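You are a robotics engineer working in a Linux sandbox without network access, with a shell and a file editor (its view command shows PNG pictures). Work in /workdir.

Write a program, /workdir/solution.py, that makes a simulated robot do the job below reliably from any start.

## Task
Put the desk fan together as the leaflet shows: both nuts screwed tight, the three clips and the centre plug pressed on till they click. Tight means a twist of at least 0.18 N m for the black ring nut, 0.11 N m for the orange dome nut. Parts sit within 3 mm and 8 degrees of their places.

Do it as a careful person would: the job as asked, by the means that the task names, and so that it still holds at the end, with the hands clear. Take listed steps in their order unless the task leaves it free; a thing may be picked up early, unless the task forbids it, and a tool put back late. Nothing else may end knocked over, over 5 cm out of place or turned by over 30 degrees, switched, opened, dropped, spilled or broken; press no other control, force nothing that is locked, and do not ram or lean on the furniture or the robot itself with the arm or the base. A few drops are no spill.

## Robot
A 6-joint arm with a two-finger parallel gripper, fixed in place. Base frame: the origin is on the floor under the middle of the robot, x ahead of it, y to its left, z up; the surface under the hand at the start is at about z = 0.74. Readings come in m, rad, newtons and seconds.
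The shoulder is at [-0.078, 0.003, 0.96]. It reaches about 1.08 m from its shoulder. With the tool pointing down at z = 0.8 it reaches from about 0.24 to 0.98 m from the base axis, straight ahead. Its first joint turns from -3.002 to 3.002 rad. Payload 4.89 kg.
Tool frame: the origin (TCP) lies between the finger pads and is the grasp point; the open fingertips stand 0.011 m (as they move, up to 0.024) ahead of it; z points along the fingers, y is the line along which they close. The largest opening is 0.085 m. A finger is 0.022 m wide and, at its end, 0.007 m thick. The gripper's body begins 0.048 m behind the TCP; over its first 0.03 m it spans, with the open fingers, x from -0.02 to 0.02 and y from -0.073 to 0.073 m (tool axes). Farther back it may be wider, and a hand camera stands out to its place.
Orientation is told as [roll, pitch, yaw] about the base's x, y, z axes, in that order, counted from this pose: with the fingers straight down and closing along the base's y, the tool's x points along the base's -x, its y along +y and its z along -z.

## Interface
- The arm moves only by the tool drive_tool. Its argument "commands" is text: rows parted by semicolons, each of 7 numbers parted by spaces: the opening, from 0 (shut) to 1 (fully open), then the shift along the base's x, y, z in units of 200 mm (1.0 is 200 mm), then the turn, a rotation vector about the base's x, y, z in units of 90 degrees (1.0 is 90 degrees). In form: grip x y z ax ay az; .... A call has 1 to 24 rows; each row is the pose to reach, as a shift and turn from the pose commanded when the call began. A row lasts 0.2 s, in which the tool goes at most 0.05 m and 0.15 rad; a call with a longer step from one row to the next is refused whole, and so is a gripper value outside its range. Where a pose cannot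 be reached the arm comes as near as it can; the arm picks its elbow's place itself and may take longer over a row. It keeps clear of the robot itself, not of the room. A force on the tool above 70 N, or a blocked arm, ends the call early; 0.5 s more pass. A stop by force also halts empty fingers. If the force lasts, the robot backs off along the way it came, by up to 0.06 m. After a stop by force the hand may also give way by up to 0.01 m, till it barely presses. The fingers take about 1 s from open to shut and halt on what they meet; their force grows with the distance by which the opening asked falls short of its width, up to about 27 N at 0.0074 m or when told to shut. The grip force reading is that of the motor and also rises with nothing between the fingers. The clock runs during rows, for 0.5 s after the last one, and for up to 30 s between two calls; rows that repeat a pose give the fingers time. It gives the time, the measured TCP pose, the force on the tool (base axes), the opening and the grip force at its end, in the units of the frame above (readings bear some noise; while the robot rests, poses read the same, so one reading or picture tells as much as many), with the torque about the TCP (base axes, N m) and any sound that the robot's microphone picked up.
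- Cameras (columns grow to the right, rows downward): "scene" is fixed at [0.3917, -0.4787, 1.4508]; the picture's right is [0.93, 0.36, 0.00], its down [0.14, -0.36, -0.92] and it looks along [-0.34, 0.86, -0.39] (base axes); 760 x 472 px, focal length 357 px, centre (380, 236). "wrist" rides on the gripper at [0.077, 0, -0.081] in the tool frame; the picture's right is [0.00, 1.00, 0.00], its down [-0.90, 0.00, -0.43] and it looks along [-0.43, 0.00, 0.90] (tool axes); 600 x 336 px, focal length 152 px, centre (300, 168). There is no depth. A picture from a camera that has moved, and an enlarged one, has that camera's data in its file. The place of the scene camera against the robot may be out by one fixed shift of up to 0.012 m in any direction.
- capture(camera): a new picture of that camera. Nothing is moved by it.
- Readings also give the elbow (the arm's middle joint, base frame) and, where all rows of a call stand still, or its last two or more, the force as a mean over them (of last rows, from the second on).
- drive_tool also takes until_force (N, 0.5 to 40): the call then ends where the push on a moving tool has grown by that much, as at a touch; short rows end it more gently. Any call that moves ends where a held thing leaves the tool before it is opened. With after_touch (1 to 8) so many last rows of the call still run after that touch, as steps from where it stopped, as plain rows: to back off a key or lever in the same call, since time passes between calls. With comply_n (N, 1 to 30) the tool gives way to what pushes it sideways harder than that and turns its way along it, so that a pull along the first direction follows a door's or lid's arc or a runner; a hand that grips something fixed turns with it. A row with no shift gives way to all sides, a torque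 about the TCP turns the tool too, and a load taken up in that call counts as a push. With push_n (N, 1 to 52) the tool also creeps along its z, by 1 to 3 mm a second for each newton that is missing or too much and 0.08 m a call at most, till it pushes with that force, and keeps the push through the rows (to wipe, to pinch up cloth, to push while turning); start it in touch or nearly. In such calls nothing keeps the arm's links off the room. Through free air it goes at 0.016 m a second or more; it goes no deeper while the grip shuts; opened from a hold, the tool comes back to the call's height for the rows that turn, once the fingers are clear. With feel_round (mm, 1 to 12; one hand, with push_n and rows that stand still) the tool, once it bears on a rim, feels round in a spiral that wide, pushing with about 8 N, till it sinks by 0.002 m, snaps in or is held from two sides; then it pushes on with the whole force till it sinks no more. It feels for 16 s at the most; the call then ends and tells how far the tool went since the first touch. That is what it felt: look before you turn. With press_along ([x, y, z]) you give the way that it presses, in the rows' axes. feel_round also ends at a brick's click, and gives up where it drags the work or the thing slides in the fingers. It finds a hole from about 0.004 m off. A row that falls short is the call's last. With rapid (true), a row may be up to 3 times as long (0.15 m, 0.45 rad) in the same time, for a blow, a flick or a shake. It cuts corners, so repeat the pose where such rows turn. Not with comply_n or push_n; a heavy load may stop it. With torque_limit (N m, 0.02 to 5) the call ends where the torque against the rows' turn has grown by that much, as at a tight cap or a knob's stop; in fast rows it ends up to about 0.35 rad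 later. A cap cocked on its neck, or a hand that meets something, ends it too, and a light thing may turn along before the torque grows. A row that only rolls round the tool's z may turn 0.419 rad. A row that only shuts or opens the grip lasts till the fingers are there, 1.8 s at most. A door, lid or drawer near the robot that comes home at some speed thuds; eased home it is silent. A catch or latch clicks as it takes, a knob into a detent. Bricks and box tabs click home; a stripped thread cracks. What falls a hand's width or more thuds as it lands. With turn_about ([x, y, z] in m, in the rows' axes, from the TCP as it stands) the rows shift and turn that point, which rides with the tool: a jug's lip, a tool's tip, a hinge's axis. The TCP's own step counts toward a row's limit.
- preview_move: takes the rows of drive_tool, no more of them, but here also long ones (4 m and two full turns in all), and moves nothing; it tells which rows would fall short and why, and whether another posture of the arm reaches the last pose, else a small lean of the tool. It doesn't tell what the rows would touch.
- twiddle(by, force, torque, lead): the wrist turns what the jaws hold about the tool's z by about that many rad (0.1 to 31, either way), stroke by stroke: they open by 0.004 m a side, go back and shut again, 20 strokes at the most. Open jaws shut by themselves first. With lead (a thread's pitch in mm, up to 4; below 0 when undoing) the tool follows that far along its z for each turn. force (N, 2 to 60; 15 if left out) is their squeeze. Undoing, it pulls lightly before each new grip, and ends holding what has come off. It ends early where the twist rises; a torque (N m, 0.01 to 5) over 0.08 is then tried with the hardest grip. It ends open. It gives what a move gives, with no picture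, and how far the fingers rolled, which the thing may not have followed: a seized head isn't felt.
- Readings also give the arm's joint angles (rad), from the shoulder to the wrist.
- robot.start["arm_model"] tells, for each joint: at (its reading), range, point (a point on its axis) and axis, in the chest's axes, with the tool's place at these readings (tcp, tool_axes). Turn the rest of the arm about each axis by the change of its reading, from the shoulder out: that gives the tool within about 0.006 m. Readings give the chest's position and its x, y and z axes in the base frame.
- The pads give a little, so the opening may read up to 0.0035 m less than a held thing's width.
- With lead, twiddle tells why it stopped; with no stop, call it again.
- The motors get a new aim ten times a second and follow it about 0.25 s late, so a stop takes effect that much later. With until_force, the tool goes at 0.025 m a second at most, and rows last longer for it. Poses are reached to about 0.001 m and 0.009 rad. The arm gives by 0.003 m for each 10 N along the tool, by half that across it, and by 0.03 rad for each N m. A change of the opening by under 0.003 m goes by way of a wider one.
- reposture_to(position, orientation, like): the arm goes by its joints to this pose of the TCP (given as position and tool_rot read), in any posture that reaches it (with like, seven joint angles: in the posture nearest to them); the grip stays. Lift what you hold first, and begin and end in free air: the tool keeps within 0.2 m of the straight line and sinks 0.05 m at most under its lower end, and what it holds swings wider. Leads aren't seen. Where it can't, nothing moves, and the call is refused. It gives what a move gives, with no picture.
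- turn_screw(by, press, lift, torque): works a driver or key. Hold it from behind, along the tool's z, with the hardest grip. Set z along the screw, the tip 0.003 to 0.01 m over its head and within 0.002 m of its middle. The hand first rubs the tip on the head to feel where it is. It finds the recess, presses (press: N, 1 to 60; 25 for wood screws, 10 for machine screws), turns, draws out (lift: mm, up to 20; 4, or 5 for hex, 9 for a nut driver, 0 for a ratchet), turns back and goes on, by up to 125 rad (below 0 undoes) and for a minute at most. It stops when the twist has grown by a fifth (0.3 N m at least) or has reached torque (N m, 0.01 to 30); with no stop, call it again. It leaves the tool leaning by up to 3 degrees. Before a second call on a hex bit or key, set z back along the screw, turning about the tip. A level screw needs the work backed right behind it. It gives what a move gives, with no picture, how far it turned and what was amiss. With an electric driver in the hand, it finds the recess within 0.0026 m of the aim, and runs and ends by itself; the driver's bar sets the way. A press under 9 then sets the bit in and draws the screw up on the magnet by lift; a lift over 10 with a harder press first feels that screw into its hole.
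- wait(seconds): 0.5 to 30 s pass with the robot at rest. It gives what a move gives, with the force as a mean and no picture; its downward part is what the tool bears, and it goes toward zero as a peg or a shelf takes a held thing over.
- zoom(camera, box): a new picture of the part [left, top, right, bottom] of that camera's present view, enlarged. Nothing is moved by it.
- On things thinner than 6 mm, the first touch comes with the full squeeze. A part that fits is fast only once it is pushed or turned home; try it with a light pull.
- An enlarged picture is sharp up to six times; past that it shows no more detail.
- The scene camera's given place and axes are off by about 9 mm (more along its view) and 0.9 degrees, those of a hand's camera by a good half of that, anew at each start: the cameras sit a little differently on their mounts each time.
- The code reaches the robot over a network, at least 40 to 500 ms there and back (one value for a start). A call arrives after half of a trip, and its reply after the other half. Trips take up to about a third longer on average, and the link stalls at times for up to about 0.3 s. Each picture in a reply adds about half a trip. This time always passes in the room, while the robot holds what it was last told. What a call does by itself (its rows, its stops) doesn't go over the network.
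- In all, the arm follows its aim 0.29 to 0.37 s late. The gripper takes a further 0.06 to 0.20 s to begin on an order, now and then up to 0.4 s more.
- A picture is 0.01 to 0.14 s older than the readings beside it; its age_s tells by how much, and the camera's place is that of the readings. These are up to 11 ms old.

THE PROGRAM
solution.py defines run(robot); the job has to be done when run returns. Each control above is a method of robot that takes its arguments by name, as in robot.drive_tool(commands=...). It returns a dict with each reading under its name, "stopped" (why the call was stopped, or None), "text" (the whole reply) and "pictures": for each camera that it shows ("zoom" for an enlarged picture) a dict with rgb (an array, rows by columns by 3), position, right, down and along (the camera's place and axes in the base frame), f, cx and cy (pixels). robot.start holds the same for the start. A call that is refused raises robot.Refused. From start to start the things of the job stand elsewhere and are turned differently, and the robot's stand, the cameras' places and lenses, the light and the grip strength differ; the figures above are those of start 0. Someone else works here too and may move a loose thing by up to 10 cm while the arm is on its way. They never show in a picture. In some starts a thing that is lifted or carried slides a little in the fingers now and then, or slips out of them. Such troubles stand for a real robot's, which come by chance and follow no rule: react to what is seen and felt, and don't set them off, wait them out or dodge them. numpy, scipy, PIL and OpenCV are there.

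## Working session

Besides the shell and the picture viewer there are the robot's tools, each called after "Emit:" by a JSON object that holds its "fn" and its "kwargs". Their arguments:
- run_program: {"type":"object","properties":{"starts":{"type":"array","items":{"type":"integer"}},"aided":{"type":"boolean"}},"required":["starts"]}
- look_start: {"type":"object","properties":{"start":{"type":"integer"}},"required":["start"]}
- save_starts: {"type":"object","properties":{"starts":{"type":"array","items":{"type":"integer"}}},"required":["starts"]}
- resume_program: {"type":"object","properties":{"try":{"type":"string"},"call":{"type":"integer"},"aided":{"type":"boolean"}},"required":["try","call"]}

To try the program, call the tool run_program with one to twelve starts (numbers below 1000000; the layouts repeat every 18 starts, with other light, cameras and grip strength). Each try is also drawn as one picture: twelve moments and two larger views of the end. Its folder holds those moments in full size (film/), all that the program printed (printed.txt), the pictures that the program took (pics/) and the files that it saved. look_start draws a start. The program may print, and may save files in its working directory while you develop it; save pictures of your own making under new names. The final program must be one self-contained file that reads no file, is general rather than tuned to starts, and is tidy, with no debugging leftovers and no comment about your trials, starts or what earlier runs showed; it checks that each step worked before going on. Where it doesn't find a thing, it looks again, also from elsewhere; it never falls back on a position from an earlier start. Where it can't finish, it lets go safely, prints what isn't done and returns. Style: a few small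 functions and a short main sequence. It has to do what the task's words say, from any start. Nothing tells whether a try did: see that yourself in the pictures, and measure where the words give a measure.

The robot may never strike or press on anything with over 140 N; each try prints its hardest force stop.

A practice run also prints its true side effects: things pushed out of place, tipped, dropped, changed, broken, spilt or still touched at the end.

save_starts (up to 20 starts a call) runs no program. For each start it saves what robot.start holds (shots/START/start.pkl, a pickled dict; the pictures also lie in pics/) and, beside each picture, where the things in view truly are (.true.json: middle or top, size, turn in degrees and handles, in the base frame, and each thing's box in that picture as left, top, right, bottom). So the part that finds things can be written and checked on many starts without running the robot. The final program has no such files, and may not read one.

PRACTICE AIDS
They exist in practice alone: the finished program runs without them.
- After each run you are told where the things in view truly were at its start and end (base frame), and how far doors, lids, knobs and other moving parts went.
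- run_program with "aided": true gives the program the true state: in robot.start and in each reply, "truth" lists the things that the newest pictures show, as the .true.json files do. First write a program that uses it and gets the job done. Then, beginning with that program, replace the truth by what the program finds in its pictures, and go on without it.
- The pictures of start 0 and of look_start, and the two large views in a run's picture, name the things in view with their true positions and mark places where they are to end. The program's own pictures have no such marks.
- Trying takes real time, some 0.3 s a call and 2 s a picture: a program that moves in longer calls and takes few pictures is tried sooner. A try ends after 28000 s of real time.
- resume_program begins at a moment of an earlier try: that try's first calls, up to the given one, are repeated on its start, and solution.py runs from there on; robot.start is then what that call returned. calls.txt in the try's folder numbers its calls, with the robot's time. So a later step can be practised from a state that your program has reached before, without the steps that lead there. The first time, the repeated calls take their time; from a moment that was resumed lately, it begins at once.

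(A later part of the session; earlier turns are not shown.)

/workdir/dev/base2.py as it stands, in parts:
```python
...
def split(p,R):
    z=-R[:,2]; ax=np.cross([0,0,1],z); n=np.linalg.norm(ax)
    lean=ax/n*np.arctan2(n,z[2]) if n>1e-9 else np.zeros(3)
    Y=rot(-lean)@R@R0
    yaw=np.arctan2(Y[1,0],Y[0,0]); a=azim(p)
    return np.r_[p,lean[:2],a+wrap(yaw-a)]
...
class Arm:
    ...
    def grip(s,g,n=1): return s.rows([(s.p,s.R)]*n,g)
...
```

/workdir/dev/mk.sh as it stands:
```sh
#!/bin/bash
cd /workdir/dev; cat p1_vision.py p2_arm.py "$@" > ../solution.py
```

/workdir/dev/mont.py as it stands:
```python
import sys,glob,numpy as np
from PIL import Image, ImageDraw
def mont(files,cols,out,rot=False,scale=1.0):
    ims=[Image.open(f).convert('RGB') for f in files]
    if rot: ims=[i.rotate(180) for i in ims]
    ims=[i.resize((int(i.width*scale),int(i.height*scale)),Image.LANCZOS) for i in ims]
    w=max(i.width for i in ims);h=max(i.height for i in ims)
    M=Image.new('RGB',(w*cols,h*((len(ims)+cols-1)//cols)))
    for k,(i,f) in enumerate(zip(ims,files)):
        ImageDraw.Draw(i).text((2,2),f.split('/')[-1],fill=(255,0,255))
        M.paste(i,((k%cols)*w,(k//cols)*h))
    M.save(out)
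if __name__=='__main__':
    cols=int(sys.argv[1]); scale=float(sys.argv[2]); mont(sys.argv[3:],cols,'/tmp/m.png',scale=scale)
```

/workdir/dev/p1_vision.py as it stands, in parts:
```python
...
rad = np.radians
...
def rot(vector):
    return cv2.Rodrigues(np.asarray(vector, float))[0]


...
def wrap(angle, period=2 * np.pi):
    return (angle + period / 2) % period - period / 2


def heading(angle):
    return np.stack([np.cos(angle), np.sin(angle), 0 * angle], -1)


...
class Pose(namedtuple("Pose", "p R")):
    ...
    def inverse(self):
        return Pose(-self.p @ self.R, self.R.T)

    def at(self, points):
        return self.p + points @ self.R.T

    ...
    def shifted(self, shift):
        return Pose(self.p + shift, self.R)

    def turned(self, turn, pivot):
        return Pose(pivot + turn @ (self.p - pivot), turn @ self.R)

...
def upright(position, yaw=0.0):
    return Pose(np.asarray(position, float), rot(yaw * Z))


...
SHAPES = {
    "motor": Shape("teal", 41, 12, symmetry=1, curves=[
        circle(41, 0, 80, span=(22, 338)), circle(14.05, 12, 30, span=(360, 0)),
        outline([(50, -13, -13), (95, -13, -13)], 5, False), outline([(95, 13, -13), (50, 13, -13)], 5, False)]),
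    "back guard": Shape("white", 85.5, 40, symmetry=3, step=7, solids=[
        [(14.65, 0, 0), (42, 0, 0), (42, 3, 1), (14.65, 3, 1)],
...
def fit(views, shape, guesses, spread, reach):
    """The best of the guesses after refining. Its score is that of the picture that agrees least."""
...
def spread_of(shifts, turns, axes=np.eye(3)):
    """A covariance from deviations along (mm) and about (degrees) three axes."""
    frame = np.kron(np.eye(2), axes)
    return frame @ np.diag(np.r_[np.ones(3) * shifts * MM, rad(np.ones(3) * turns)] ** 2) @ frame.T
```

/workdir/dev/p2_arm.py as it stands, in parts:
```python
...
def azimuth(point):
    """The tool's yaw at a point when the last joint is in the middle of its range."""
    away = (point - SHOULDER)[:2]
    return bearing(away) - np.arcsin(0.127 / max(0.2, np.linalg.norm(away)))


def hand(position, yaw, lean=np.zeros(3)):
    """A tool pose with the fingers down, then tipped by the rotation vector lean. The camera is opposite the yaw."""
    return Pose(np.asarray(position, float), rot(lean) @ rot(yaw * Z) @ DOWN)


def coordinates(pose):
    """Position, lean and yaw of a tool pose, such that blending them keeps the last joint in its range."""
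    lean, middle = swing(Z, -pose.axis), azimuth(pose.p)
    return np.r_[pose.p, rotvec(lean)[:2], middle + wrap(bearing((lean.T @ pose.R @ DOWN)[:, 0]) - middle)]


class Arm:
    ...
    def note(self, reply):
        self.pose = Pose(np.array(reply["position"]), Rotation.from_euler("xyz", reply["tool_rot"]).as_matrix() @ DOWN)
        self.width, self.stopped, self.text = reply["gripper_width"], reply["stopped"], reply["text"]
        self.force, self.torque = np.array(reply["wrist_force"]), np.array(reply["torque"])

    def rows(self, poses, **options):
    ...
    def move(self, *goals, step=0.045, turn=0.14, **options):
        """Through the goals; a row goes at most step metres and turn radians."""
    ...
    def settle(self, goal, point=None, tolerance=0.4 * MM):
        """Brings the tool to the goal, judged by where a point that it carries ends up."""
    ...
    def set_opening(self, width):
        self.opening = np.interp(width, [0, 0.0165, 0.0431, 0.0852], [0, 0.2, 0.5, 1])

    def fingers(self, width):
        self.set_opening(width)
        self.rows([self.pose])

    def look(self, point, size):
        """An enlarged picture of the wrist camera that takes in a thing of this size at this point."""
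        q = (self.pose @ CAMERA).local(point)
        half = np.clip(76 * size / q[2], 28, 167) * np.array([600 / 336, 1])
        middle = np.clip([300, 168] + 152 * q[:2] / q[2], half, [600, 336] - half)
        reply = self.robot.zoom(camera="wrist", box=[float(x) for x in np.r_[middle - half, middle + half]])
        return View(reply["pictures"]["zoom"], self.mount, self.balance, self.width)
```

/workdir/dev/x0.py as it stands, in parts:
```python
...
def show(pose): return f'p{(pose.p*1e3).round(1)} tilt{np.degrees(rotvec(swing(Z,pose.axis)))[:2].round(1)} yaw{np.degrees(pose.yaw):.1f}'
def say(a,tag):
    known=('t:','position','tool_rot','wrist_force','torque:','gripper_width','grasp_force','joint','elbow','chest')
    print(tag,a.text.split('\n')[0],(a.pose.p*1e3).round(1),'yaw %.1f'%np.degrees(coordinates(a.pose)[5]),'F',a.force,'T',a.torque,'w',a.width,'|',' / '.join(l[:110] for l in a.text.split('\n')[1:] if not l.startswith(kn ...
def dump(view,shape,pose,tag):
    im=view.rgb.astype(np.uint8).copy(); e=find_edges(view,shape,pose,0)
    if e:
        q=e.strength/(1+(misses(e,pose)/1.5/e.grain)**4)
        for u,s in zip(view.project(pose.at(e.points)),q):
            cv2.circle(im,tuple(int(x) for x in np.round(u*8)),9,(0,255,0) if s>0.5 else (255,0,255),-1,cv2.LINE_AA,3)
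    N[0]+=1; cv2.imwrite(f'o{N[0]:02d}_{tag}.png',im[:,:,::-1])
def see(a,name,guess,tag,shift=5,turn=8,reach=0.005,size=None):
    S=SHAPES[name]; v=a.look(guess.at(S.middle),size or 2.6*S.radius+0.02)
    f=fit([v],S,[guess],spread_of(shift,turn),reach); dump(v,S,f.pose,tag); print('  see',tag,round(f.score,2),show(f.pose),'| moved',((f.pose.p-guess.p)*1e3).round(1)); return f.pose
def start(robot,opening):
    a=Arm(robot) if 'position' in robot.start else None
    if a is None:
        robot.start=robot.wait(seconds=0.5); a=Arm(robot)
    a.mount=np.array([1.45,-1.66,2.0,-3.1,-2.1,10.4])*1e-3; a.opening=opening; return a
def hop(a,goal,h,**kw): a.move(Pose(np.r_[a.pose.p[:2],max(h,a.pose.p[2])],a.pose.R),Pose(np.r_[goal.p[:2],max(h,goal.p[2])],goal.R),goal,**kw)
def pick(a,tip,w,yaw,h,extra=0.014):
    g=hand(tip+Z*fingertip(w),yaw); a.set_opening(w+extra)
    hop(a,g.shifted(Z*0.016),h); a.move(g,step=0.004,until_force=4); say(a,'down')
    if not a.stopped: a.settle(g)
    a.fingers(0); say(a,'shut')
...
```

View /tmp/m.png

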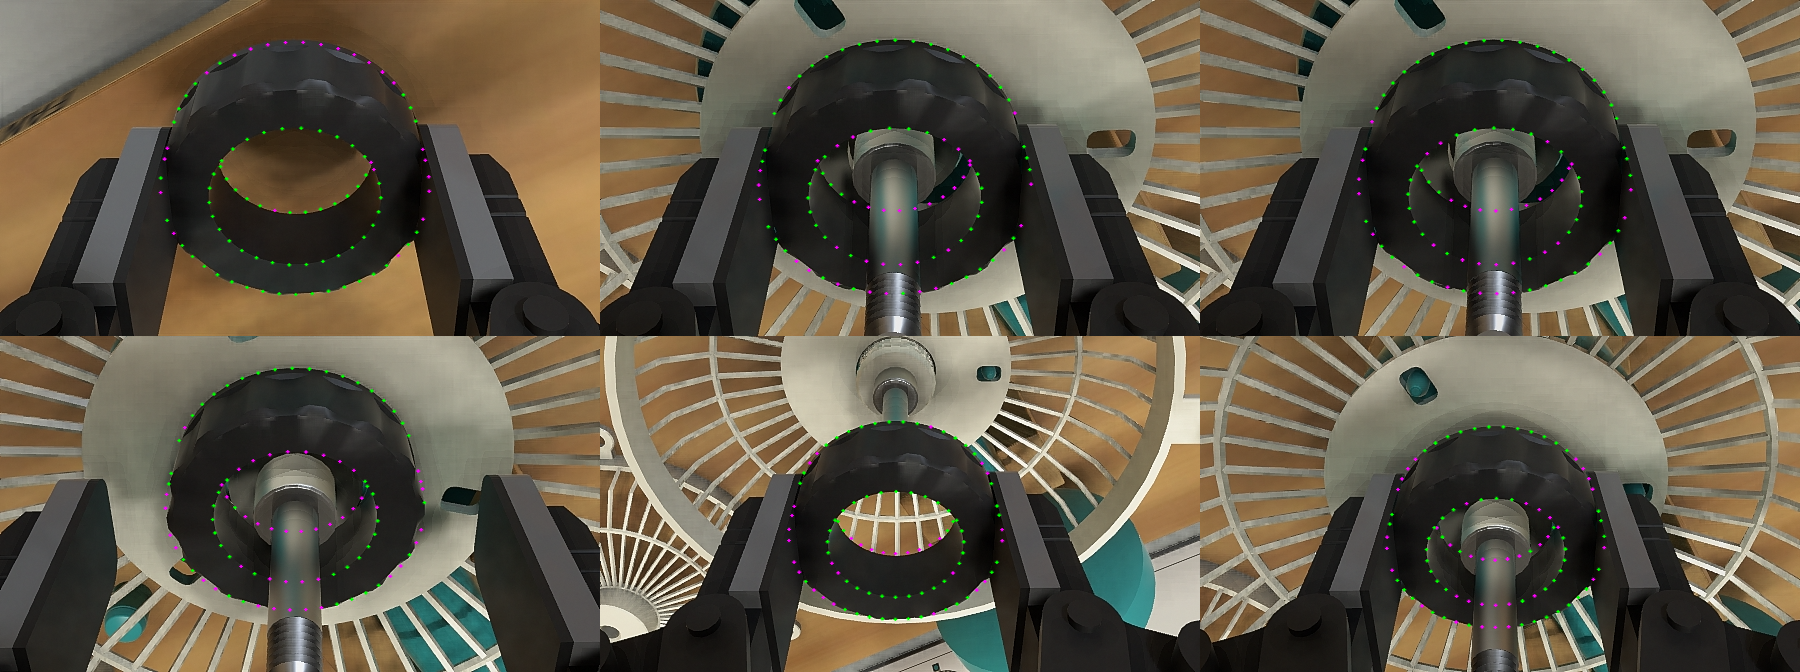

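```bash
cd /workdir/dev && cat >> x0.py <<'E'
def seez(a,name,guess,tag,zs=(-.006,-.003,0,.003,.006),shift=4,turn=8):
    S=SHAPES[name]; v=a.look(guess.at(S.middle),2.4*S.radius+0.01)
    f=fit([v],S,[guess.shifted(Z*z) for z in zs],spread_of(shift,turn),0.003); dump(v,S,f.pose,tag); print('  see',tag,round(f.score,2),show(f.pose),'| moved',((f.pose.p-guess.p)*1e3).round(1)); return f.pose
E
cat > x1.py <<'E'
def run(robot):
    a=start(robot,0.0)
    a.fingers(0.056); g=hand(M+Z*(0.011+0.005+0.0221),rad(60)); a.move(g,step=0.005); a.settle(g); say(a,'at')
    R=seez(a,'ring nut',upright(M+Z*0.011),'r0')
    for i in range(6):
        a.note(robot.twiddle(by=6.3,force=15,torque=0.25,lead=2)); say(a,'tw')
        R=seez(a,'ring nut',R,'r')
        if 'twist' in a.text or 'torque' in a.text.split('chest axes')[-1]: break
    print(a.text)
E
./mk.sh x0.py x1.py; tail -3 ../runs/011_start0/calls.txt
```

```text
39 55.0 s drive_tool
40 59.1 s drive_tool
41 59.3 s zoom
```

Emit:
{"fn": "resume_program", "kwargs": {"try": "011_start0", "call": 40}}

```text
start 0: the program ran to its end; ended at 264 s after 20 calls; force stops 0; side effects: none; picture: runs/012_start0/film.png
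truly, at the start (base frame, m): back guard middle [0.038, 0.662, 0.779], turned 20.0 degrees; blue rotor middle [-0.176, 0.542, 0.765], turned -165.0 degrees; front guard middle [0.475, 0.646, 0.774], turned 91.0 degrees; black ring nut middle [0.167, 0.483, 0.759], turned -120.0 degrees; orange dome nut middle [0.497, 0.417, 0.748], turned 96.0 degrees; teal stud clip middle [0.632, 0.492, 0.76], turned -63.0 degrees; teal centre plug middle [0.52, 0.493, 0.763], turned -108.0 degrees
truly, at the end (base frame, m): back guard middle [0.25, 0.575, 0.841], turned 0.0 degrees; blue rotor middle [-0.176, 0.542, 0.765], turned -165.0 degrees; front guard middle [0.475, 0.646, 0.774], turned 91.0 degrees; black ring nut middle [0.25, 0.584, 0.824], turned -123.0 degrees; orange dome nut middle [0.497, 0.417, 0.748], turned 96.0 degrees; teal stud clip middle [0.355, 0.644, 0.76], turned 105.0 degrees; teal stud clip middle [0.632, 0.492, 0.76], turned -63.0 degrees; teal centre plug middle [0.52, 0.493, 0.763], turned -108.0 degrees; fan body middle [0.25, 0.634, 0.812], turned 0.0 degrees; fan kit board middle [0.25, 0.62, 0.772], turned 0.0 degrees; fan leaflet middle [0.25, 0.897, 0.873], turned 0.0 degrees
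at t: 65.2 [250.  584.4 851.9] yaw 60.0 F [ 0.9 -1.1  0.7] T [-0.02  0.01 -0.01] w 0.0555 | 
  see r0 0.54 p[250.2 583.5 824.9] tilt[-0.1 -0.3] yaw5.1 | moved [ 0.2 -1.5 -0.1]
tw t: 97.3 [250.3 584.  850.9] yaw 59.4 F [-0.3  0.2  1. ] T [-0.02  0.04 -0.02] w 0.0636 | mean force: [-0.19, 0.12, 0.02] / fingers rolled: 6.301 / strokes: 4
  see r 0.56 p[250.2 584.  822.9] tilt[ 0.8 -0.9] yaw4.1 | moved [ 0.1  0.5 -2. ]
tw t: 130.3 [250.2 583.7 849.9] yaw 58.6 F [ 1.  -0.4  0.5] T [-0.02  0.03 -0.03] w 0.0636 | mean force: [-0.13, -0.05, 0.18] / fingers rolled: 6.301 / strokes: 4
  see r 0.52 p[249.9 583.6 821.6] tilt[ 1.  -1.1] yaw4.6 | moved [-0.4 -0.4 -1.3]
tw t: 162.2 [250.2 583.6 848.8] yaw 57.2 F [-0.4 -0.3 -0.1] T [-0.02  0.01 -0.02] w 0.0636 | mean force: [0.06, 0.03, -0.01] / fingers rolled: 6.301 / strokes: 4
  see r 0.57 p[249.8 583.  821.1] tilt[ 0.1 -0.4] yaw8.7 | moved [-0.  -0.6 -0.5]
tw t: 193.8 [249.9 583.2 848. ] yaw 56.0 F [0.1 0.5 0.9] T [-0.01 -0.03 -0.03] w 0.0639 | mean force: [0.06, 0.05, 0.03] / fingers rolled: 6.301 / strokes: 4
  see r 0.61 p[249.5 582.6 820.3] tilt[-0.2  0.5] yaw5.0 | moved [-0.3 -0.4 -0.7]
tw t: 224.5 [250.  583.9 846.9] yaw 54.6 F [-0.1 -0.4  0.4] T [-0.03 -0.01 -0.01] w 0.0638 | mean force: [0.16, -0.06, -0.19] / fingers rolled: 6.301 / strokes: 4
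  see r 0.55 p[249.1 582.  819.5] tilt[-0.4  0.3] yaw-4.3 | moved [-0.4 -0.6 -0.8]
tw t: 263.9 [249.4 582.9 845.9] yaw 58.1 F [-0.4 -0.6  0.2] T [-0.01 -0.03  0.02] w 0.064 | mean force: [0.27, 0.02, -0.17] / fingers rolled: 5.777 / strokes: 5 / stopped: the twist at the wrist rose to the torque asked for
  see r 0.62 p[249.6 583.2 817.5] tilt[-0.3  0.4] yaw-6.1 | moved [ 0.5  1.2 -2. ]
t: 263.9
position: [0.2494, 0.5829, 0.8459]
tool_rot: [-0.003, -0.044, 1.014]
wrist_force: [-0.4, -0.6, 0.2]
mean force: [0.27, 0.02, -0.17]
torque: [-0.01, -0.03, 0.02]
gripper_width: 0.064
grasp_force: 0.1
joint angles: [1.038, 0.466, 0.0, 1.817, 2.328, 1.574, 0.024]
elbow: [0.1526, 0.1684, 1.3397]
chest position: [-0.0001, -0.0001, 0.96]
chest axes: [[1.0, 0.0, 0.0], [0.0, 1.0, 0.0], [0.0, 0.0, 1.0]]
fingers rolled: 5.777
strokes: 5
stopped: the twist at the wrist rose to the torque asked for
```

```bash
cd /workdir/dev && tail -3 ../runs/012_start0/calls.txt
cat > x1.py <<'E'
def run(robot):
    a=start(robot,0.75)
    a.move(hand(np.r_[a.pose.p[:2],0.94],rad(60)))
    B=see(a,'back guard',upright(M,rad(-90)),'fan'); C=B.p
    R=upright((-.17581,.54612,.752),rad(58))
    hop(a,hand(R.p+Z*0.09,rad(100)),0.94); R=see(a,'rotor',R,'rot')
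    pick(a,R.p+Z*0.0195,0.037,rad(100),0.8); R=see(a,'rotor',R,'shut'); grip=a.pose.inverse()@R
    T=upright(C+Z*0.0245,R.yaw-rad(40))
    hop(a,T.shifted(Z*0.042)@grip.inverse(),0.935,step=0.03); say(a,'over')
    R=see(a,'rotor',a.pose@grip,'over'); grip=a.pose.inverse()@R
    g=T.shifted(Z*0.038)@grip.inverse(); a.move(g); a.settle(g,T.p+Z*0.038); say(a,'near')
    a.move(T.shifted(-Z*0.002)@grip.inverse(),step=0.002,until_force=6); say(a,'in'); print(show(a.pose@grip))
    R=see(a,'rotor',a.pose@grip,'in')
    a.fingers(0.052); a.move(a.pose.shifted(Z*0.04)); R=see(a,'rotor',R,'left'); C=R.at(Z*0.026)
    D=upright((.49706,.41694,.74))
    hop(a,hand(D.p+Z*0.06,rad(30)),0.94); D=see(a,'dome nut',D,'dome',shift=[5,5,0.3],turn=1)
    pick(a,D.p+Z*0.004,0.027,rad(30),0.78); D=seez(a,'dome nut',D,'shut',zs=[0],shift=1.5); grip=a.pose.inverse()@D
    T=upright(C,D.yaw+rad(30))
    hop(a,T.shifted(Z*0.02)@grip.inverse(),0.935,step=0.03); say(a,'over')
    D=seez(a,'dome nut',a.pose@grip,'over'); grip=a.pose.inverse()@D
    g=T.shifted(Z*0.012)@grip.inverse(); a.move(g); a.settle(g,T.p+Z*0.012); say(a,'near')
    a.move(T@grip.inverse(),step=0.001,until_force=4); say(a,'in'); print(show(a.pose@grip))
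    D=seez(a,'dome nut',a.pose@grip,'in')
    for i in range(2):
        a.note(robot.twiddle(by=6.3,force=15,torque=0.16,lead=1.25)); say(a,'tw')
        D=seez(a,'dome nut',D,'d',zs=[0,-.002])
E
./mk.sh x0.py x1.py
```

```text
58 224.6 s zoom
59 263.9 s twiddle
60 264.1 s zoom
```

Emit:
{"fn": "resume_program", "kwargs": {"try": "012_start0", "call": 59}}

```text
start 0: the program ran to its end; ended at 374 s after 42 calls; force stops 0; side effects: none; picture: runs/013_start0/film.png
truly, at the start (base frame, m): back guard middle [0.038, 0.662, 0.779], turned 20.0 degrees; blue rotor middle [-0.176, 0.542, 0.765], turned -165.0 degrees; front guard middle [0.475, 0.646, 0.774], turned 91.0 degrees; black ring nut middle [0.167, 0.483, 0.759], turned -120.0 degrees; orange dome nut middle [0.497, 0.417, 0.748], turned 96.0 degrees; teal stud clip middle [0.632, 0.492, 0.76], turned -63.0 degrees; teal centre plug middle [0.52, 0.493, 0.763], turned -108.0 degrees
truly, at the end (base frame, m): back guard middle [0.25, 0.574, 0.841], turned 0.0 degrees; blue rotor middle [0.247, 0.58, 0.851], turned 155.0 degrees; front guard middle [0.475, 0.646, 0.774], turned 91.0 degrees; black ring nut middle [0.25, 0.583, 0.824], turned -122.0 degrees; orange dome nut middle [0.25, 0.583, 0.878], turned 121.0 degrees; teal stud clip middle [0.632, 0.492, 0.76], turned -63.0 degrees; teal centre plug middle [0.52, 0.493, 0.763], turned -108.0 degrees; fan body middle [0.249, 0.633, 0.812], turned 0.0 degrees; fan kit board middle [0.25, 0.62, 0.772], turned 0.0 degrees; fan leaflet middle [0.25, 0.897, 0.873], turned 0.0 degrees
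-0.1] yaw-90.2 | moved [ 0.3 -1.2 -0.6]
  see rot 0.8 p[-175.7  545.7  752.1] tilt[ 0.2 -0.1] yaw58.0 | moved [ 0.1 -0.4  0.1]
down t: 270.1 [-177.2  545.7  794.6] yaw 99.7 F [-0.4  0.1 -0.4] T [ 0.    0.01 -0.01] w 0.051 | 
shut t: 277.0 [-175.   546.5  794.4] yaw 99.8 F [ 0.4 -0.5  0.5] T [0.   0.02 0.04] w 0.0359 | mean force: [0.08, -0.13, 0.04]
  see shut 0.74 p[-175.2  545.9  751.8] tilt[-0.3  0. ] yaw57.8 | moved [ 0.5  0.2 -0.4]
over t: 282.3 [250.3 582.3 920.6] yaw 60.0 F [ 0.3 -0.2 -0.8] T [-0.03  0.01  0.01] w 0.0359 | 
  see over 0.75 p[250.  582.1 878.6] tilt[-0.6  0.3] yaw17.9 | moved [0.  0.1 0.6]
near t: 284.6 [250.8 583.7 918.4] yaw 60.0 F [ 0.6 -0.9 -0.4] T [-0.02  0.02  0.03] w 0.0359 | 
in t: 289.6 [249.6 584.2 880.4] yaw 60.0 F [ 0.9 -0.6  5. ] T [-0.08 -0.02  0.03] w 0.0359 | 
p[249.5 584.5 838.4] tilt[0. 0.] yaw17.9
  see in 0.72 p[249.6 583.9 838.2] tilt[-0.4  0.3] yaw17.7 | moved [ 0.1 -0.6 -0.2]
  see left 0.68 p[249.5 584.  838. ] tilt[ 0.3 -0. ] yaw17.8 | moved [-0.1  0.1 -0.1]
  see dome 0.84 p[496.6 416.6 739.9] tilt[-0.4  0.6] yaw-0.0 | moved [-0.5 -0.3 -0.1]
down t: 299.8 [497.5 415.8 768. ] yaw 30.1 F [ 0.4 -0.1 -0.2] T [-0.02  0.   -0.02] w 0.04 | 
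shut t: 303.1 [496.3 416.6 766.9] yaw 30.1 F [-0.6 -0.5  0.4] T [0.   0.01 0.  ] w 0.0278 | mean force: [0.0, -0.13, 0.02]
  see shut 0.67 p[497.5 417.  739. ] tilt[ 1.8 -0.5] yaw0.4 | moved [ 0.9  0.3 -1. ]
over t: 307.6 [248.3 585.3 913.9] yaw 60.1 F [ 0.9  0.4 -0.3] T [-0.03  0.01  0.  ] w 0.0278 | 
  see over 0.7 p[248.8 585.1 885.6] tilt[-4.3 -0.9] yaw31.7 | moved [-0.6 -0.2 -0.3]
near t: 311.9 [249.8 582.  903.8] yaw 58.9 F [0.5 0.5 0.5] T [-0.01  0.02  0.01] w 0.0278 | 
in t: 314.3 [249.4 581.7 898.9] yaw 58.9 F [0.5 0.1 0.4] T [-0.01 -0.06  0.02] w 0.0278 | stopped in row 9: the force on the tool changed by as much as was asked; the commanded pose now lies on the ro
p[249.5 583.5 870.7] tilt[-0.2  0. ] yaw30.5
  see in 0.71 p[249.8 584.  870.6] tilt[0.5 0.2] yaw29.7 | moved [ 0.3  0.5 -0.1]
tw t: 343.9 [249.8 582.5 898.4] yaw 57.7 F [-0.1  0.4 -0.7] T [ 0.02  0.01 -0.03] w 0.0422 | mean force: [0.12, 0.52, 0.03] / fingers rolled: 6.301 / strokes: 4
  see d 0.86 p[249.  582.4 870.5] tilt[-1.5  1.4] yaw29.8 | moved [-0.8 -1.6 -0.1]
tw t: 373.9 [250.4 581.9 898. ] yaw 56.5 F [-0.1  0.4 -0.5] T [-0.03 -0.03 -0.03] w 0.0422 | mean force: [0.03, 0.14, -0.06] / fingers rolled: 6.301 / strokes: 4
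  see d 0.83 p[249.3 582.8 868.9] tilt[-0.7  2.1] yaw29.8 | moved [ 0.3  0.4 -1.6]
```

```bash
cd /workdir && python3 dev/mont.py 4 0.8 runs/013_start0/o*.png
```

```text
(no output)
```

View /tmp/m.png

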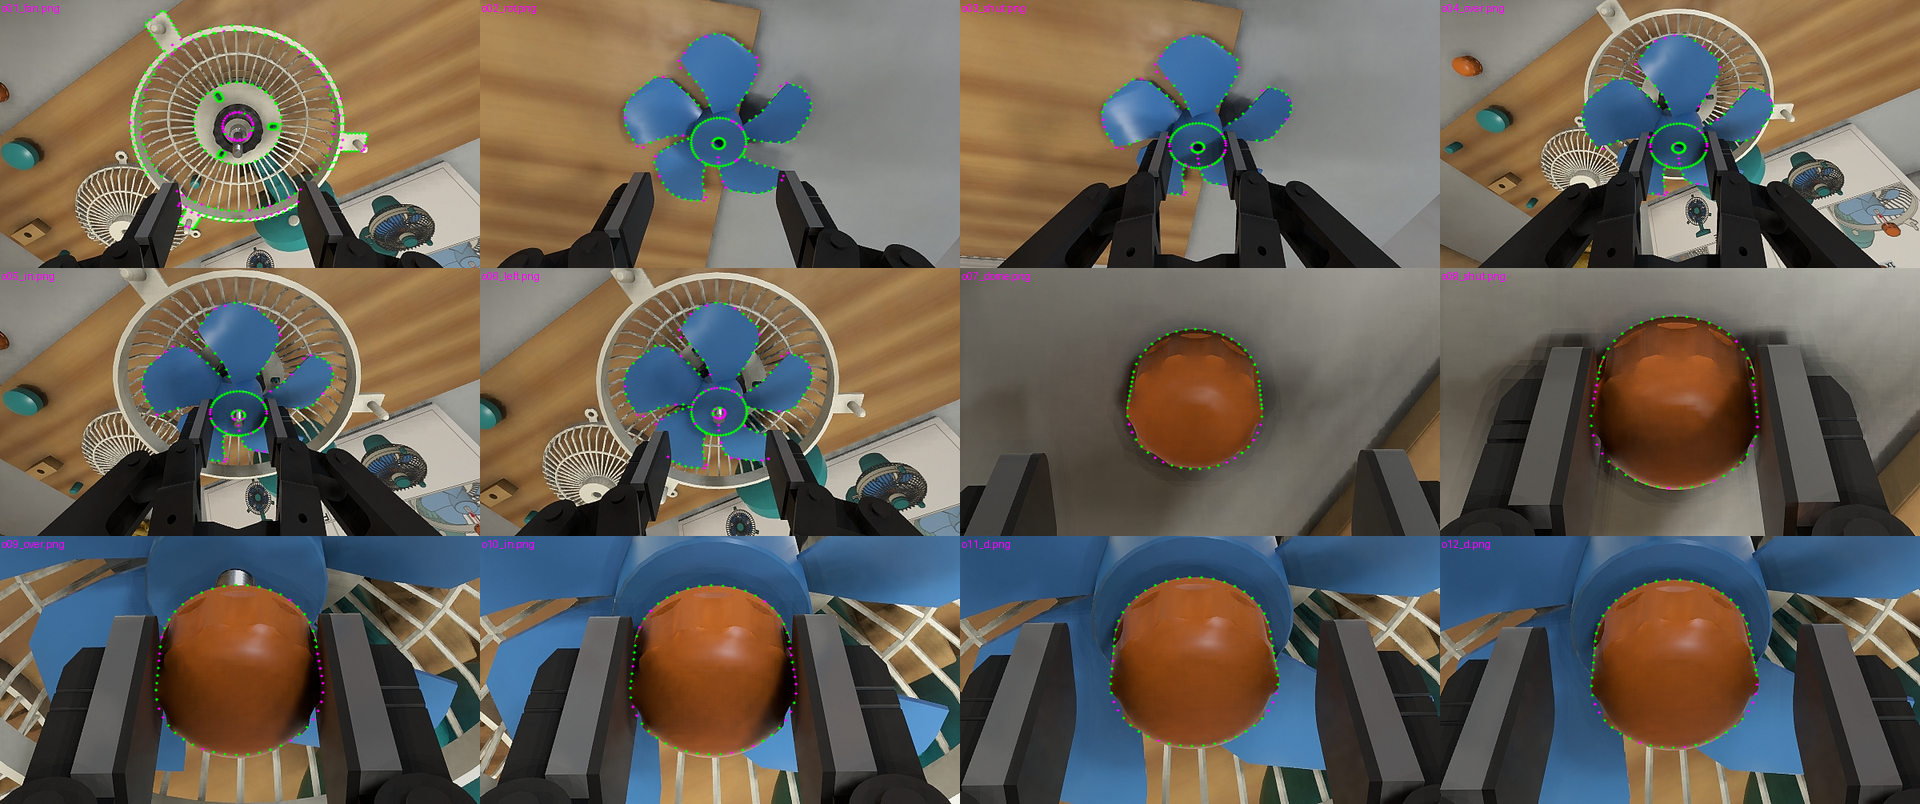

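```bash
cd /workdir && ls runs/002_start0/pics runs/003_start0/pics | head -60; python3 dev/mont.py 4 0.7 runs/003_start0/pics/*zoom.png runs/002_start0/pics/*zoom.png
```

```text
runs/002_start0/pics:
000_scene.json
000_scene.png
000_wrist.json
000_wrist.png
001_zoom.json
001_zoom.png
003_wrist.json
003_wrist.png
004_zoom.json
004_zoom.png
005_zoom.json
005_zoom.png
006_zoom.json
006_zoom.png
007_zoom.json
007_zoom.png
008_zoom.json
008_zoom.png

runs/003_start0/pics:
000_scene.json
000_scene.png
000_wrist.json
000_wrist.png
002_wrist.json
002_wrist.png
003_zoom.json
003_zoom.png
004_zoom.json
004_zoom.png
005_zoom.json
005_zoom.png
006_zoom.json
006_zoom.png
007_zoom.json
007_zoom.png
008_zoom.json
008_zoom.png
```

View /tmp/m.png

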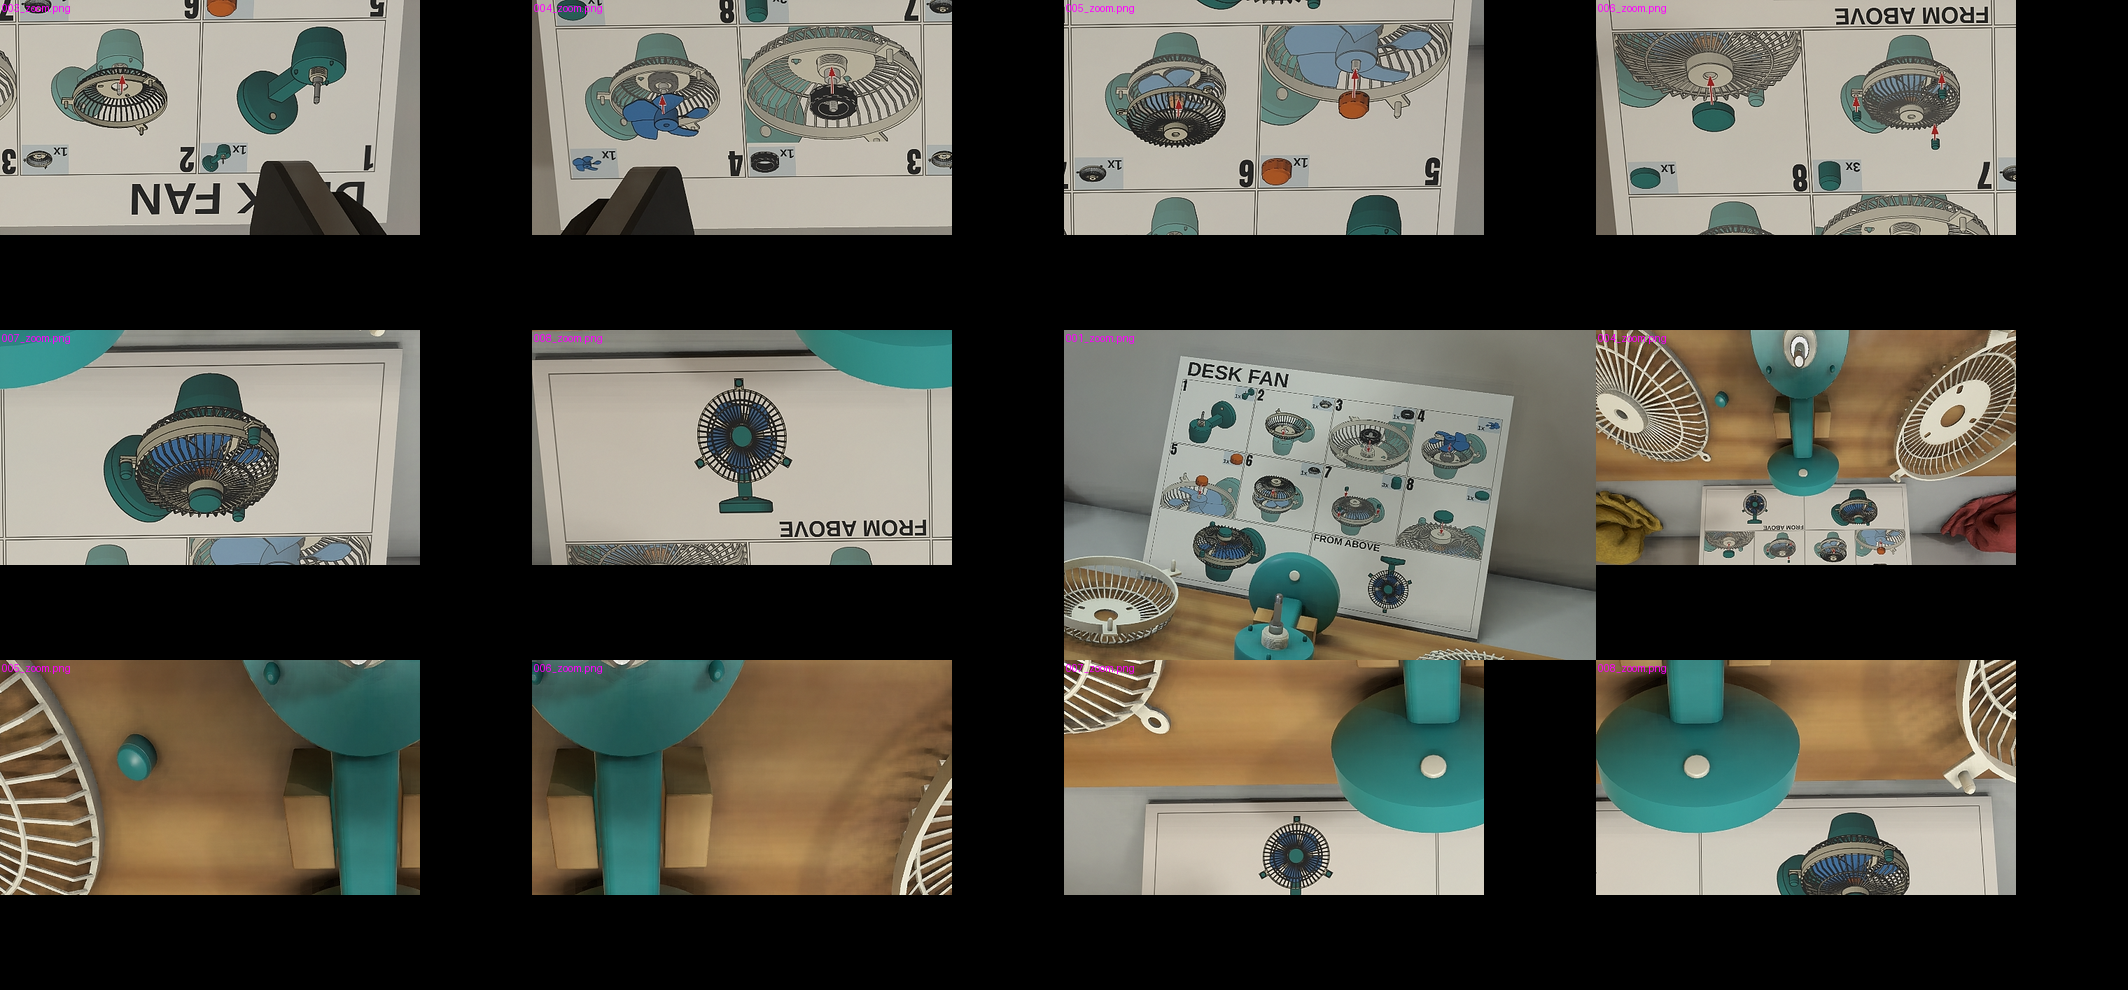

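```bash
cd /workdir/dev && tail -3 ../runs/013_start0/calls.txt && cat > x1.py <<'E'
def run(robot):
    a=start(robot,0.49)
    D=upright((.2495,.583,.8695)); z=0.8695
    for i in range(8):
        az=azimuth(D.p)
        a.set_opening(0.036)
        p=np.r_[D.p[:2],z+0.004+0.023]; y0=coordinates(a.pose)[5]
        n=int((az+2.7-y0)/0.41)+1
        try: a.rows([a.pose.turned(rot(Z*t),a.pose.p) for t in np.linspace(0,az+2.7-y0,n+1)[1:]])
        except robot.Refused as e: print('refused',e); a.move(hand(p,az+2.7))
        g=hand(p,az+2.7); a.settle(g)
        a.fingers(0.0278-0.004); say(a,'shut')
        P=[a.pose.turned(rot(a.pose.axis*t),a.pose.p).shifted(-Z*t*0.00125/6.28) for t in np.linspace(0,5.4,15)[1:]]
        try: a.rows(P,torque_limit=0.07)
        except robot.Refused as e:
            print('refused',e); a.rows([a.pose.turned(rot(a.pose.axis*t),a.pose.p) for t in np.linspace(0,5.4,15)[1:]],torque_limit=0.07)
        say(a,'roll'); st=a.stopped
        a.fingers(0.036)
        F=seez(a,'dome nut',upright(np.r_[D.p[:2],z]),'d',zs=[0,-.001],shift=[1,1,3],turn=1); z=F.p[2]
        if st: break
    a.move(hand(p,az+0.8)); a.settle(hand(p,az+0.8))
    a.note(robot.twiddle(by=6.3,force=15,torque=0.16,lead=1.25)); say(a,'tw')
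    F=seez(a,'dome nut',upright(np.r_[D.p[:2],z]),'d',zs=[0,-.001],shift=[1,1,3],turn=1)
E
./mk.sh x0.py x1.py
```

```text
99 344.1 s zoom
100 373.9 s twiddle
101 374.1 s zoom
```

Emit:
{"fn": "resume_program", "kwargs": {"try": "013_start0", "call": 100}}

```text
start 0: the program ran to its end; ended at 459 s after 50 calls; force stops 0; side effects: none; picture: runs/014_start0/film.png
truly, at the start (base frame, m): back guard middle [0.038, 0.662, 0.779], turned 20.0 degrees; blue rotor middle [-0.176, 0.542, 0.765], turned -165.0 degrees; front guard middle [0.475, 0.646, 0.774], turned 91.0 degrees; black ring nut middle [0.167, 0.483, 0.759], turned -120.0 degrees; orange dome nut middle [0.497, 0.417, 0.748], turned 96.0 degrees; teal stud clip middle [0.632, 0.492, 0.76], turned -63.0 degrees; teal centre plug middle [0.52, 0.493, 0.763], turned -108.0 degrees
truly, at the end (base frame, m): back guard middle [0.249, 0.574, 0.841], turned -2.0 degrees; blue rotor middle [0.246, 0.581, 0.851], turned 152.0 degrees; front guard middle [0.475, 0.646, 0.774], turned 91.0 degrees; black ring nut middle [0.249, 0.583, 0.824], turned -124.0 degrees; orange dome nut middle [0.249, 0.583, 0.873], turned 126.0 degrees; teal stud clip middle [0.637, 0.654, 0.76], turned -120.0 degrees; teal stud clip middle [0.632, 0.492, 0.76], turned -63.0 degrees; teal centre plug middle [0.52, 0.493, 0.763], turned -108.0 degrees; fan body middle [0.251, 0.633, 0.812], turned -2.0 degrees; fan kit board middle [0.25, 0.62, 0.772], turned 0.0 degrees; fan leaflet middle [0.25, 0.897, 0.873], turned 0.0 degrees
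shut t: 378.6 [249.  583.4 896.5] yaw 214.3 F [-1.3  0.7  0.9] T [ 0.01  0.02 -0.04] w 0.0264 | mean force: [-0.4, 0.56, 0.06]
roll t: 382.2 [249.5 582.7 895.5] yaw -95.1 F [-0.2  0.7  3.1] T [ 0.02 -0.03  0.05] w 0.0258 | 
  see d 0.84 p[249.5 583.5 867.7] tilt[ 0.2 -0.6] yaw0.0 | moved [-0.   0.5 -1.8]
shut t: 390.5 [249.3 583.2 894.9] yaw 214.9 F [-1.7  2.   0.1] T [ 0.    0.03 -0.01] w 0.0266 | mean force: [-0.75, 1.49, 0.06]
roll t: 394.2 [249.5 583.4 893.9] yaw -95.0 F [-0.8  0.   0.4] T [-0.04 -0.06  0.  ] w 0.0265 | 
  see d 0.85 p[249.6 583.3 866.9] tilt[0.7 0.3] yaw-0.0 | moved [ 0.1  0.3 -0.7]
shut t: 405.6 [249.6 583.3 894.3] yaw 214.5 F [-0.2  0.3  0. ] T [0.   0.04 0.02] w 0.0272 | mean force: [-0.53, 0.72, 0.15]
roll t: 409.3 [249.7 583.5 893. ] yaw -94.9 F [ 0.  -0.6  2.8] T [-0.04  0.01  0.04] w 0.0272 | 
  see d 0.82 p[249.5 583.4 865.8] tilt[0.7 0.7] yaw-0.0 | moved [-0.   0.4 -1.2]
shut t: 420.9 [249.  582.8 892.5] yaw 214.7 F [-1.5 -0.2  1.2] T [-0.06  0.05  0.  ] w 0.0278 | mean force: [-0.54, -0.07, 0.06]
roll t: 424.5 [248.8 582.6 891.5] yaw -94.9 F [ 1.  -4.   0.5] T [-0.06 -0.05  0.02] w 0.0278 | 
  see d 0.78 p[248.8 583.3 864.3] tilt[ 0.5 -0.7] yaw0.0 | moved [-0.7  0.3 -1.5]
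shut t: 433.9 [249.2 583.4 891.7] yaw 214.4 F [-0.7 -0.4  0.7] T [-0.01 -0.03 -0.02] w 0.028 | mean force: [-0.29, 0.45, 0.29]
roll t: 436.6 [249.2 583.3 890.9] yaw 27.6 F [ 1.  -0.1 -0.6] T [-0.02 -0.01  0.03] w 0.027 | stopped in row 11: the torque grew by the amount asked; the commanded pose is now the measured one
  see d 0.76 p[248.8 583.1 863.9] tilt[ 0.5 -0.2] yaw-0.0 | moved [-0.7  0.1 -0.3]
tw t: 458.9 [248.9 582.4 891.3] yaw 80.9 F [-0.6 -0.2 -0.2] T [-0.01  0.    0.02] w 0.0402 | mean force: [0.03, -0.03, 0.13] / fingers rolled: 0.332 / strokes: 2 / stopped: the twist at the wrist rose to the torque asked for
  see d 0.84 p[249.2 582.7 864. ] tilt[-0.7 -0.4] yaw0.0 | moved [-0.3 -0.3  0. ]
```

```bash
cd /workdir && cut -c1-250 runs/014_start0/printed.txt
```

```text
shut t: 378.6 [249.  583.4 896.5] yaw 214.3 F [-1.3  0.7  0.9] T [ 0.01  0.02 -0.04] w 0.0264 | mean force: [-0.4, 0.56, 0.06]
roll t: 382.2 [249.5 582.7 895.5] yaw -95.1 F [-0.2  0.7  3.1] T [ 0.02 -0.03  0.05] w 0.0258 | 
  see d 0.84 p[249.5 583.5 867.7] tilt[ 0.2 -0.6] yaw0.0 | moved [-0.   0.5 -1.8]
shut t: 390.5 [249.3 583.2 894.9] yaw 214.9 F [-1.7  2.   0.1] T [ 0.    0.03 -0.01] w 0.0266 | mean force: [-0.75, 1.49, 0.06]
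roll t: 394.2 [249.5 583.4 893.9] yaw -95.0 F [-0.8  0.   0.4] T [-0.04 -0.06  0.  ] w 0.0265 | 
  see d 0.85 p[249.6 583.3 866.9] tilt[0.7 0.3] yaw-0.0 | moved [ 0.1  0.3 -0.7]
shut t: 405.6 [249.6 583.3 894.3] yaw 214.5 F [-0.2  0.3  0. ] T [0.   0.04 0.02] w 0.0272 | mean force: [-0.53, 0.72, 0.15]
roll t: 409.3 [249.7 583.5 893. ] yaw -94.9 F [ 0.  -0.6  2.8] T [-0.04  0.01  0.04] w 0.0272 | 
  see d 0.82 p[249.5 583.4 865.8] tilt[0.7 0.7] yaw-0.0 | moved [-0.   0.4 -1.2]
shut t: 420.9 [249.  582.8 892.5] yaw 214.7 F [-1.5 -0.2  1.2] T [-0.06  0.05  0.  ] w 0.0278 | mean force: [-0.54, -0.07, 0.06]
roll t: 424.5 [248.8 582.6 891.5] yaw -94.9 F [ 1.  -4.   0.5] T [-0.06 -0.05  0.02] w 0.0278 | 
  see d 0.78 p[248.8 583.3 864.3] tilt[ 0.5 -0.7] yaw0.0 | moved [-0.7  0.3 -1.5]
shut t: 433.9 [249.2 583.4 891.7] yaw 214.4 F [-0.7 -0.4  0.7] T [-0.01 -0.03 -0.02] w 0.028 | mean force: [-0.29, 0.45, 0.29]
roll t: 436.6 [249.2 583.3 890.9] yaw 27.6 F [ 1.  -0.1 -0.6] T [-0.02 -0.01  0.03] w 0.027 | stopped in row 11: the torque grew by the amount asked; the commanded pose is now the measured one
  see d 0.76 p[248.8 583.1 863.9] tilt[ 0.5 -0.2] yaw-0.0 | moved [-0.7  0.1 -0.3]
tw t: 458.9 [248.9 582.4 891.3] yaw 80.9 F [-0.6 -0.2 -0.2] T [-0.01  0.    0.02] w 0.0402 | mean force: [0.03, -0.03, 0.13] / fingers rolled: 0.332 / strokes: 2 / stopped: the twist at the wrist rose to the torque asked for
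  see d 0.84 p[249.2 582.7 864. ] tilt[-0.7 -0.4] yaw0.0 | moved [-0.3 -0.3  0. ]
```

```bash
cd /workdir/dev && tail -2 ../runs/014_start0/calls.txt
cat > x1.py <<'E'
def push(a,dz,f,tag,step=0.001):
    a.move(a.pose.shifted(-Z*dz),step=step,until_force=f); say(a,tag)
def run(robot):
    a=start(robot,0.47)
    a.set_opening(0.085); a.move(a.pose.shifted(Z*0.02),hand(np.r_[a.pose.p[:2],0.94],rad(60)))
    B=see(a,'back guard',upright(M,rad(-91)),'fan')
    F=upright((.46626,.64581,.752),rad(0.5))
    hop(a,hand(F.p+Z*0.11,rad(30)),0.94); F=see(a,'front guard',F,'front',shift=10,reach=0.01)
    pick(a,F.p+Z*0.036,0.042,rad(30),0.8); F=see(a,'front guard',F,'shut'); grip=a.pose.inverse()@F
    T=B@upright(Z*0.040,rad(120))
    hop(a,T.shifted(Z*0.035)@grip.inverse(),0.95,step=0.03); say(a,'over')
    F=see(a,'front guard',a.pose@grip,'over'); grip=a.pose.inverse()@F
    g=T.shifted(Z*0.019)@grip.inverse(); a.move(g); a.settle(g,T.p+Z*0.019); say(a,'near')
    a.move(T.shifted(-Z*0.002)@grip.inverse(),step=0.002,until_force=6); say(a,'in'); print(show(a.pose@grip),show(T))
    F=see(a,'front guard',a.pose@grip,'in')
    a.fingers(0.06); a.move(a.pose.shifted(Z*0.04)); F=see(a,'front guard',F,'left')
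    C=upright((.63228,.49169,.752))
    hop(a,hand(C.p+Z*0.06,rad(30)),0.96); C=see(a,'clip',C,'clip',shift=[5,5,0.3],turn=1)
    pick(a,C.p+Z*0.005-0.003*heading(rad(30)),0.014,rad(30),0.78); C=seez(a,'clip',C,'shut',zs=[0],shift=1.5); grip=a.pose.inverse()@C
    S=B.at(np.array([0.0965,0,0.044])); T=upright(S,C.yaw+rad(60)+wrap(B.yaw+rad(90)))
    hop(a,T.shifted(Z*0.02)@grip.inverse(),0.935,step=0.03); say(a,'over')
    C=seez(a,'clip',a.pose@grip,'over',shift=1.5,turn=3); grip=a.pose.inverse()@C
    g=T.shifted(Z*0.014)@grip.inverse(); a.move(g); a.settle(g,T.p+Z*0.014); say(a,'near')
    for f in (4,10,20):
        push(a,0.02,f,f'in{f}'); C=seez(a,'clip',a.pose@grip,'in',shift=1.5,turn=3)
    a.fingers(0.03); a.move(a.pose.shifted(Z*0.016)); C=seez(a,'clip',C,'left',shift=1.5,turn=3)
    a.fingers(0); push(a,0.02,30,'press'); a.move(a.pose.shifted(Z*0.01)); a.fingers(0.04); C=seez(a,'clip',C,'pressed',shift=1.5,turn=3)
    P=upright((.52026,.49259,.752))
    hop(a,hand(P.p+Z*0.07,rad(30)),0.935); P=see(a,'plug',P,'plug',shift=[5,5,0.3],turn=1)
    pick(a,P.p+Z*0.0115,0.039,rad(30),0.78); P=seez(a,'plug',P,'shut',zs=[0],shift=1.5); grip=a.pose.inverse()@P
    T=upright(F.at(Z*0.0333),P.yaw+rad(30))
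    hop(a,T.shifted(Z*0.022)@grip.inverse(),0.95,step=0.03); say(a,'over')
    P=seez(a,'plug',a.pose@grip,'over',shift=1.5,turn=3); grip=a.pose.inverse()@P
    g=T.shifted(Z*0.013)@grip.inverse(); a.move(g); a.settle(g,T.p+Z*0.013); say(a,'near')
    for f in (4,10,20):
        push(a,0.02,f,f'in{f}'); P=seez(a,'plug',a.pose@grip,'in',shift=1.5,turn=3)
    a.fingers(0.055); a.move(a.pose.shifted(Z*0.018)); P=seez(a,'plug',P,'left',shift=1.5,turn=3)
    a.fingers(0); push(a,0.025,30,'press'); a.move(a.pose.shifted(Z*0.01)); a.fingers(0.06); P=seez(a,'plug',P,'pressed',shift=1.5,turn=3)
E
./mk.sh x0.py x1.py
```

```text
149 458.9 s twiddle
150 459.1 s zoom
```

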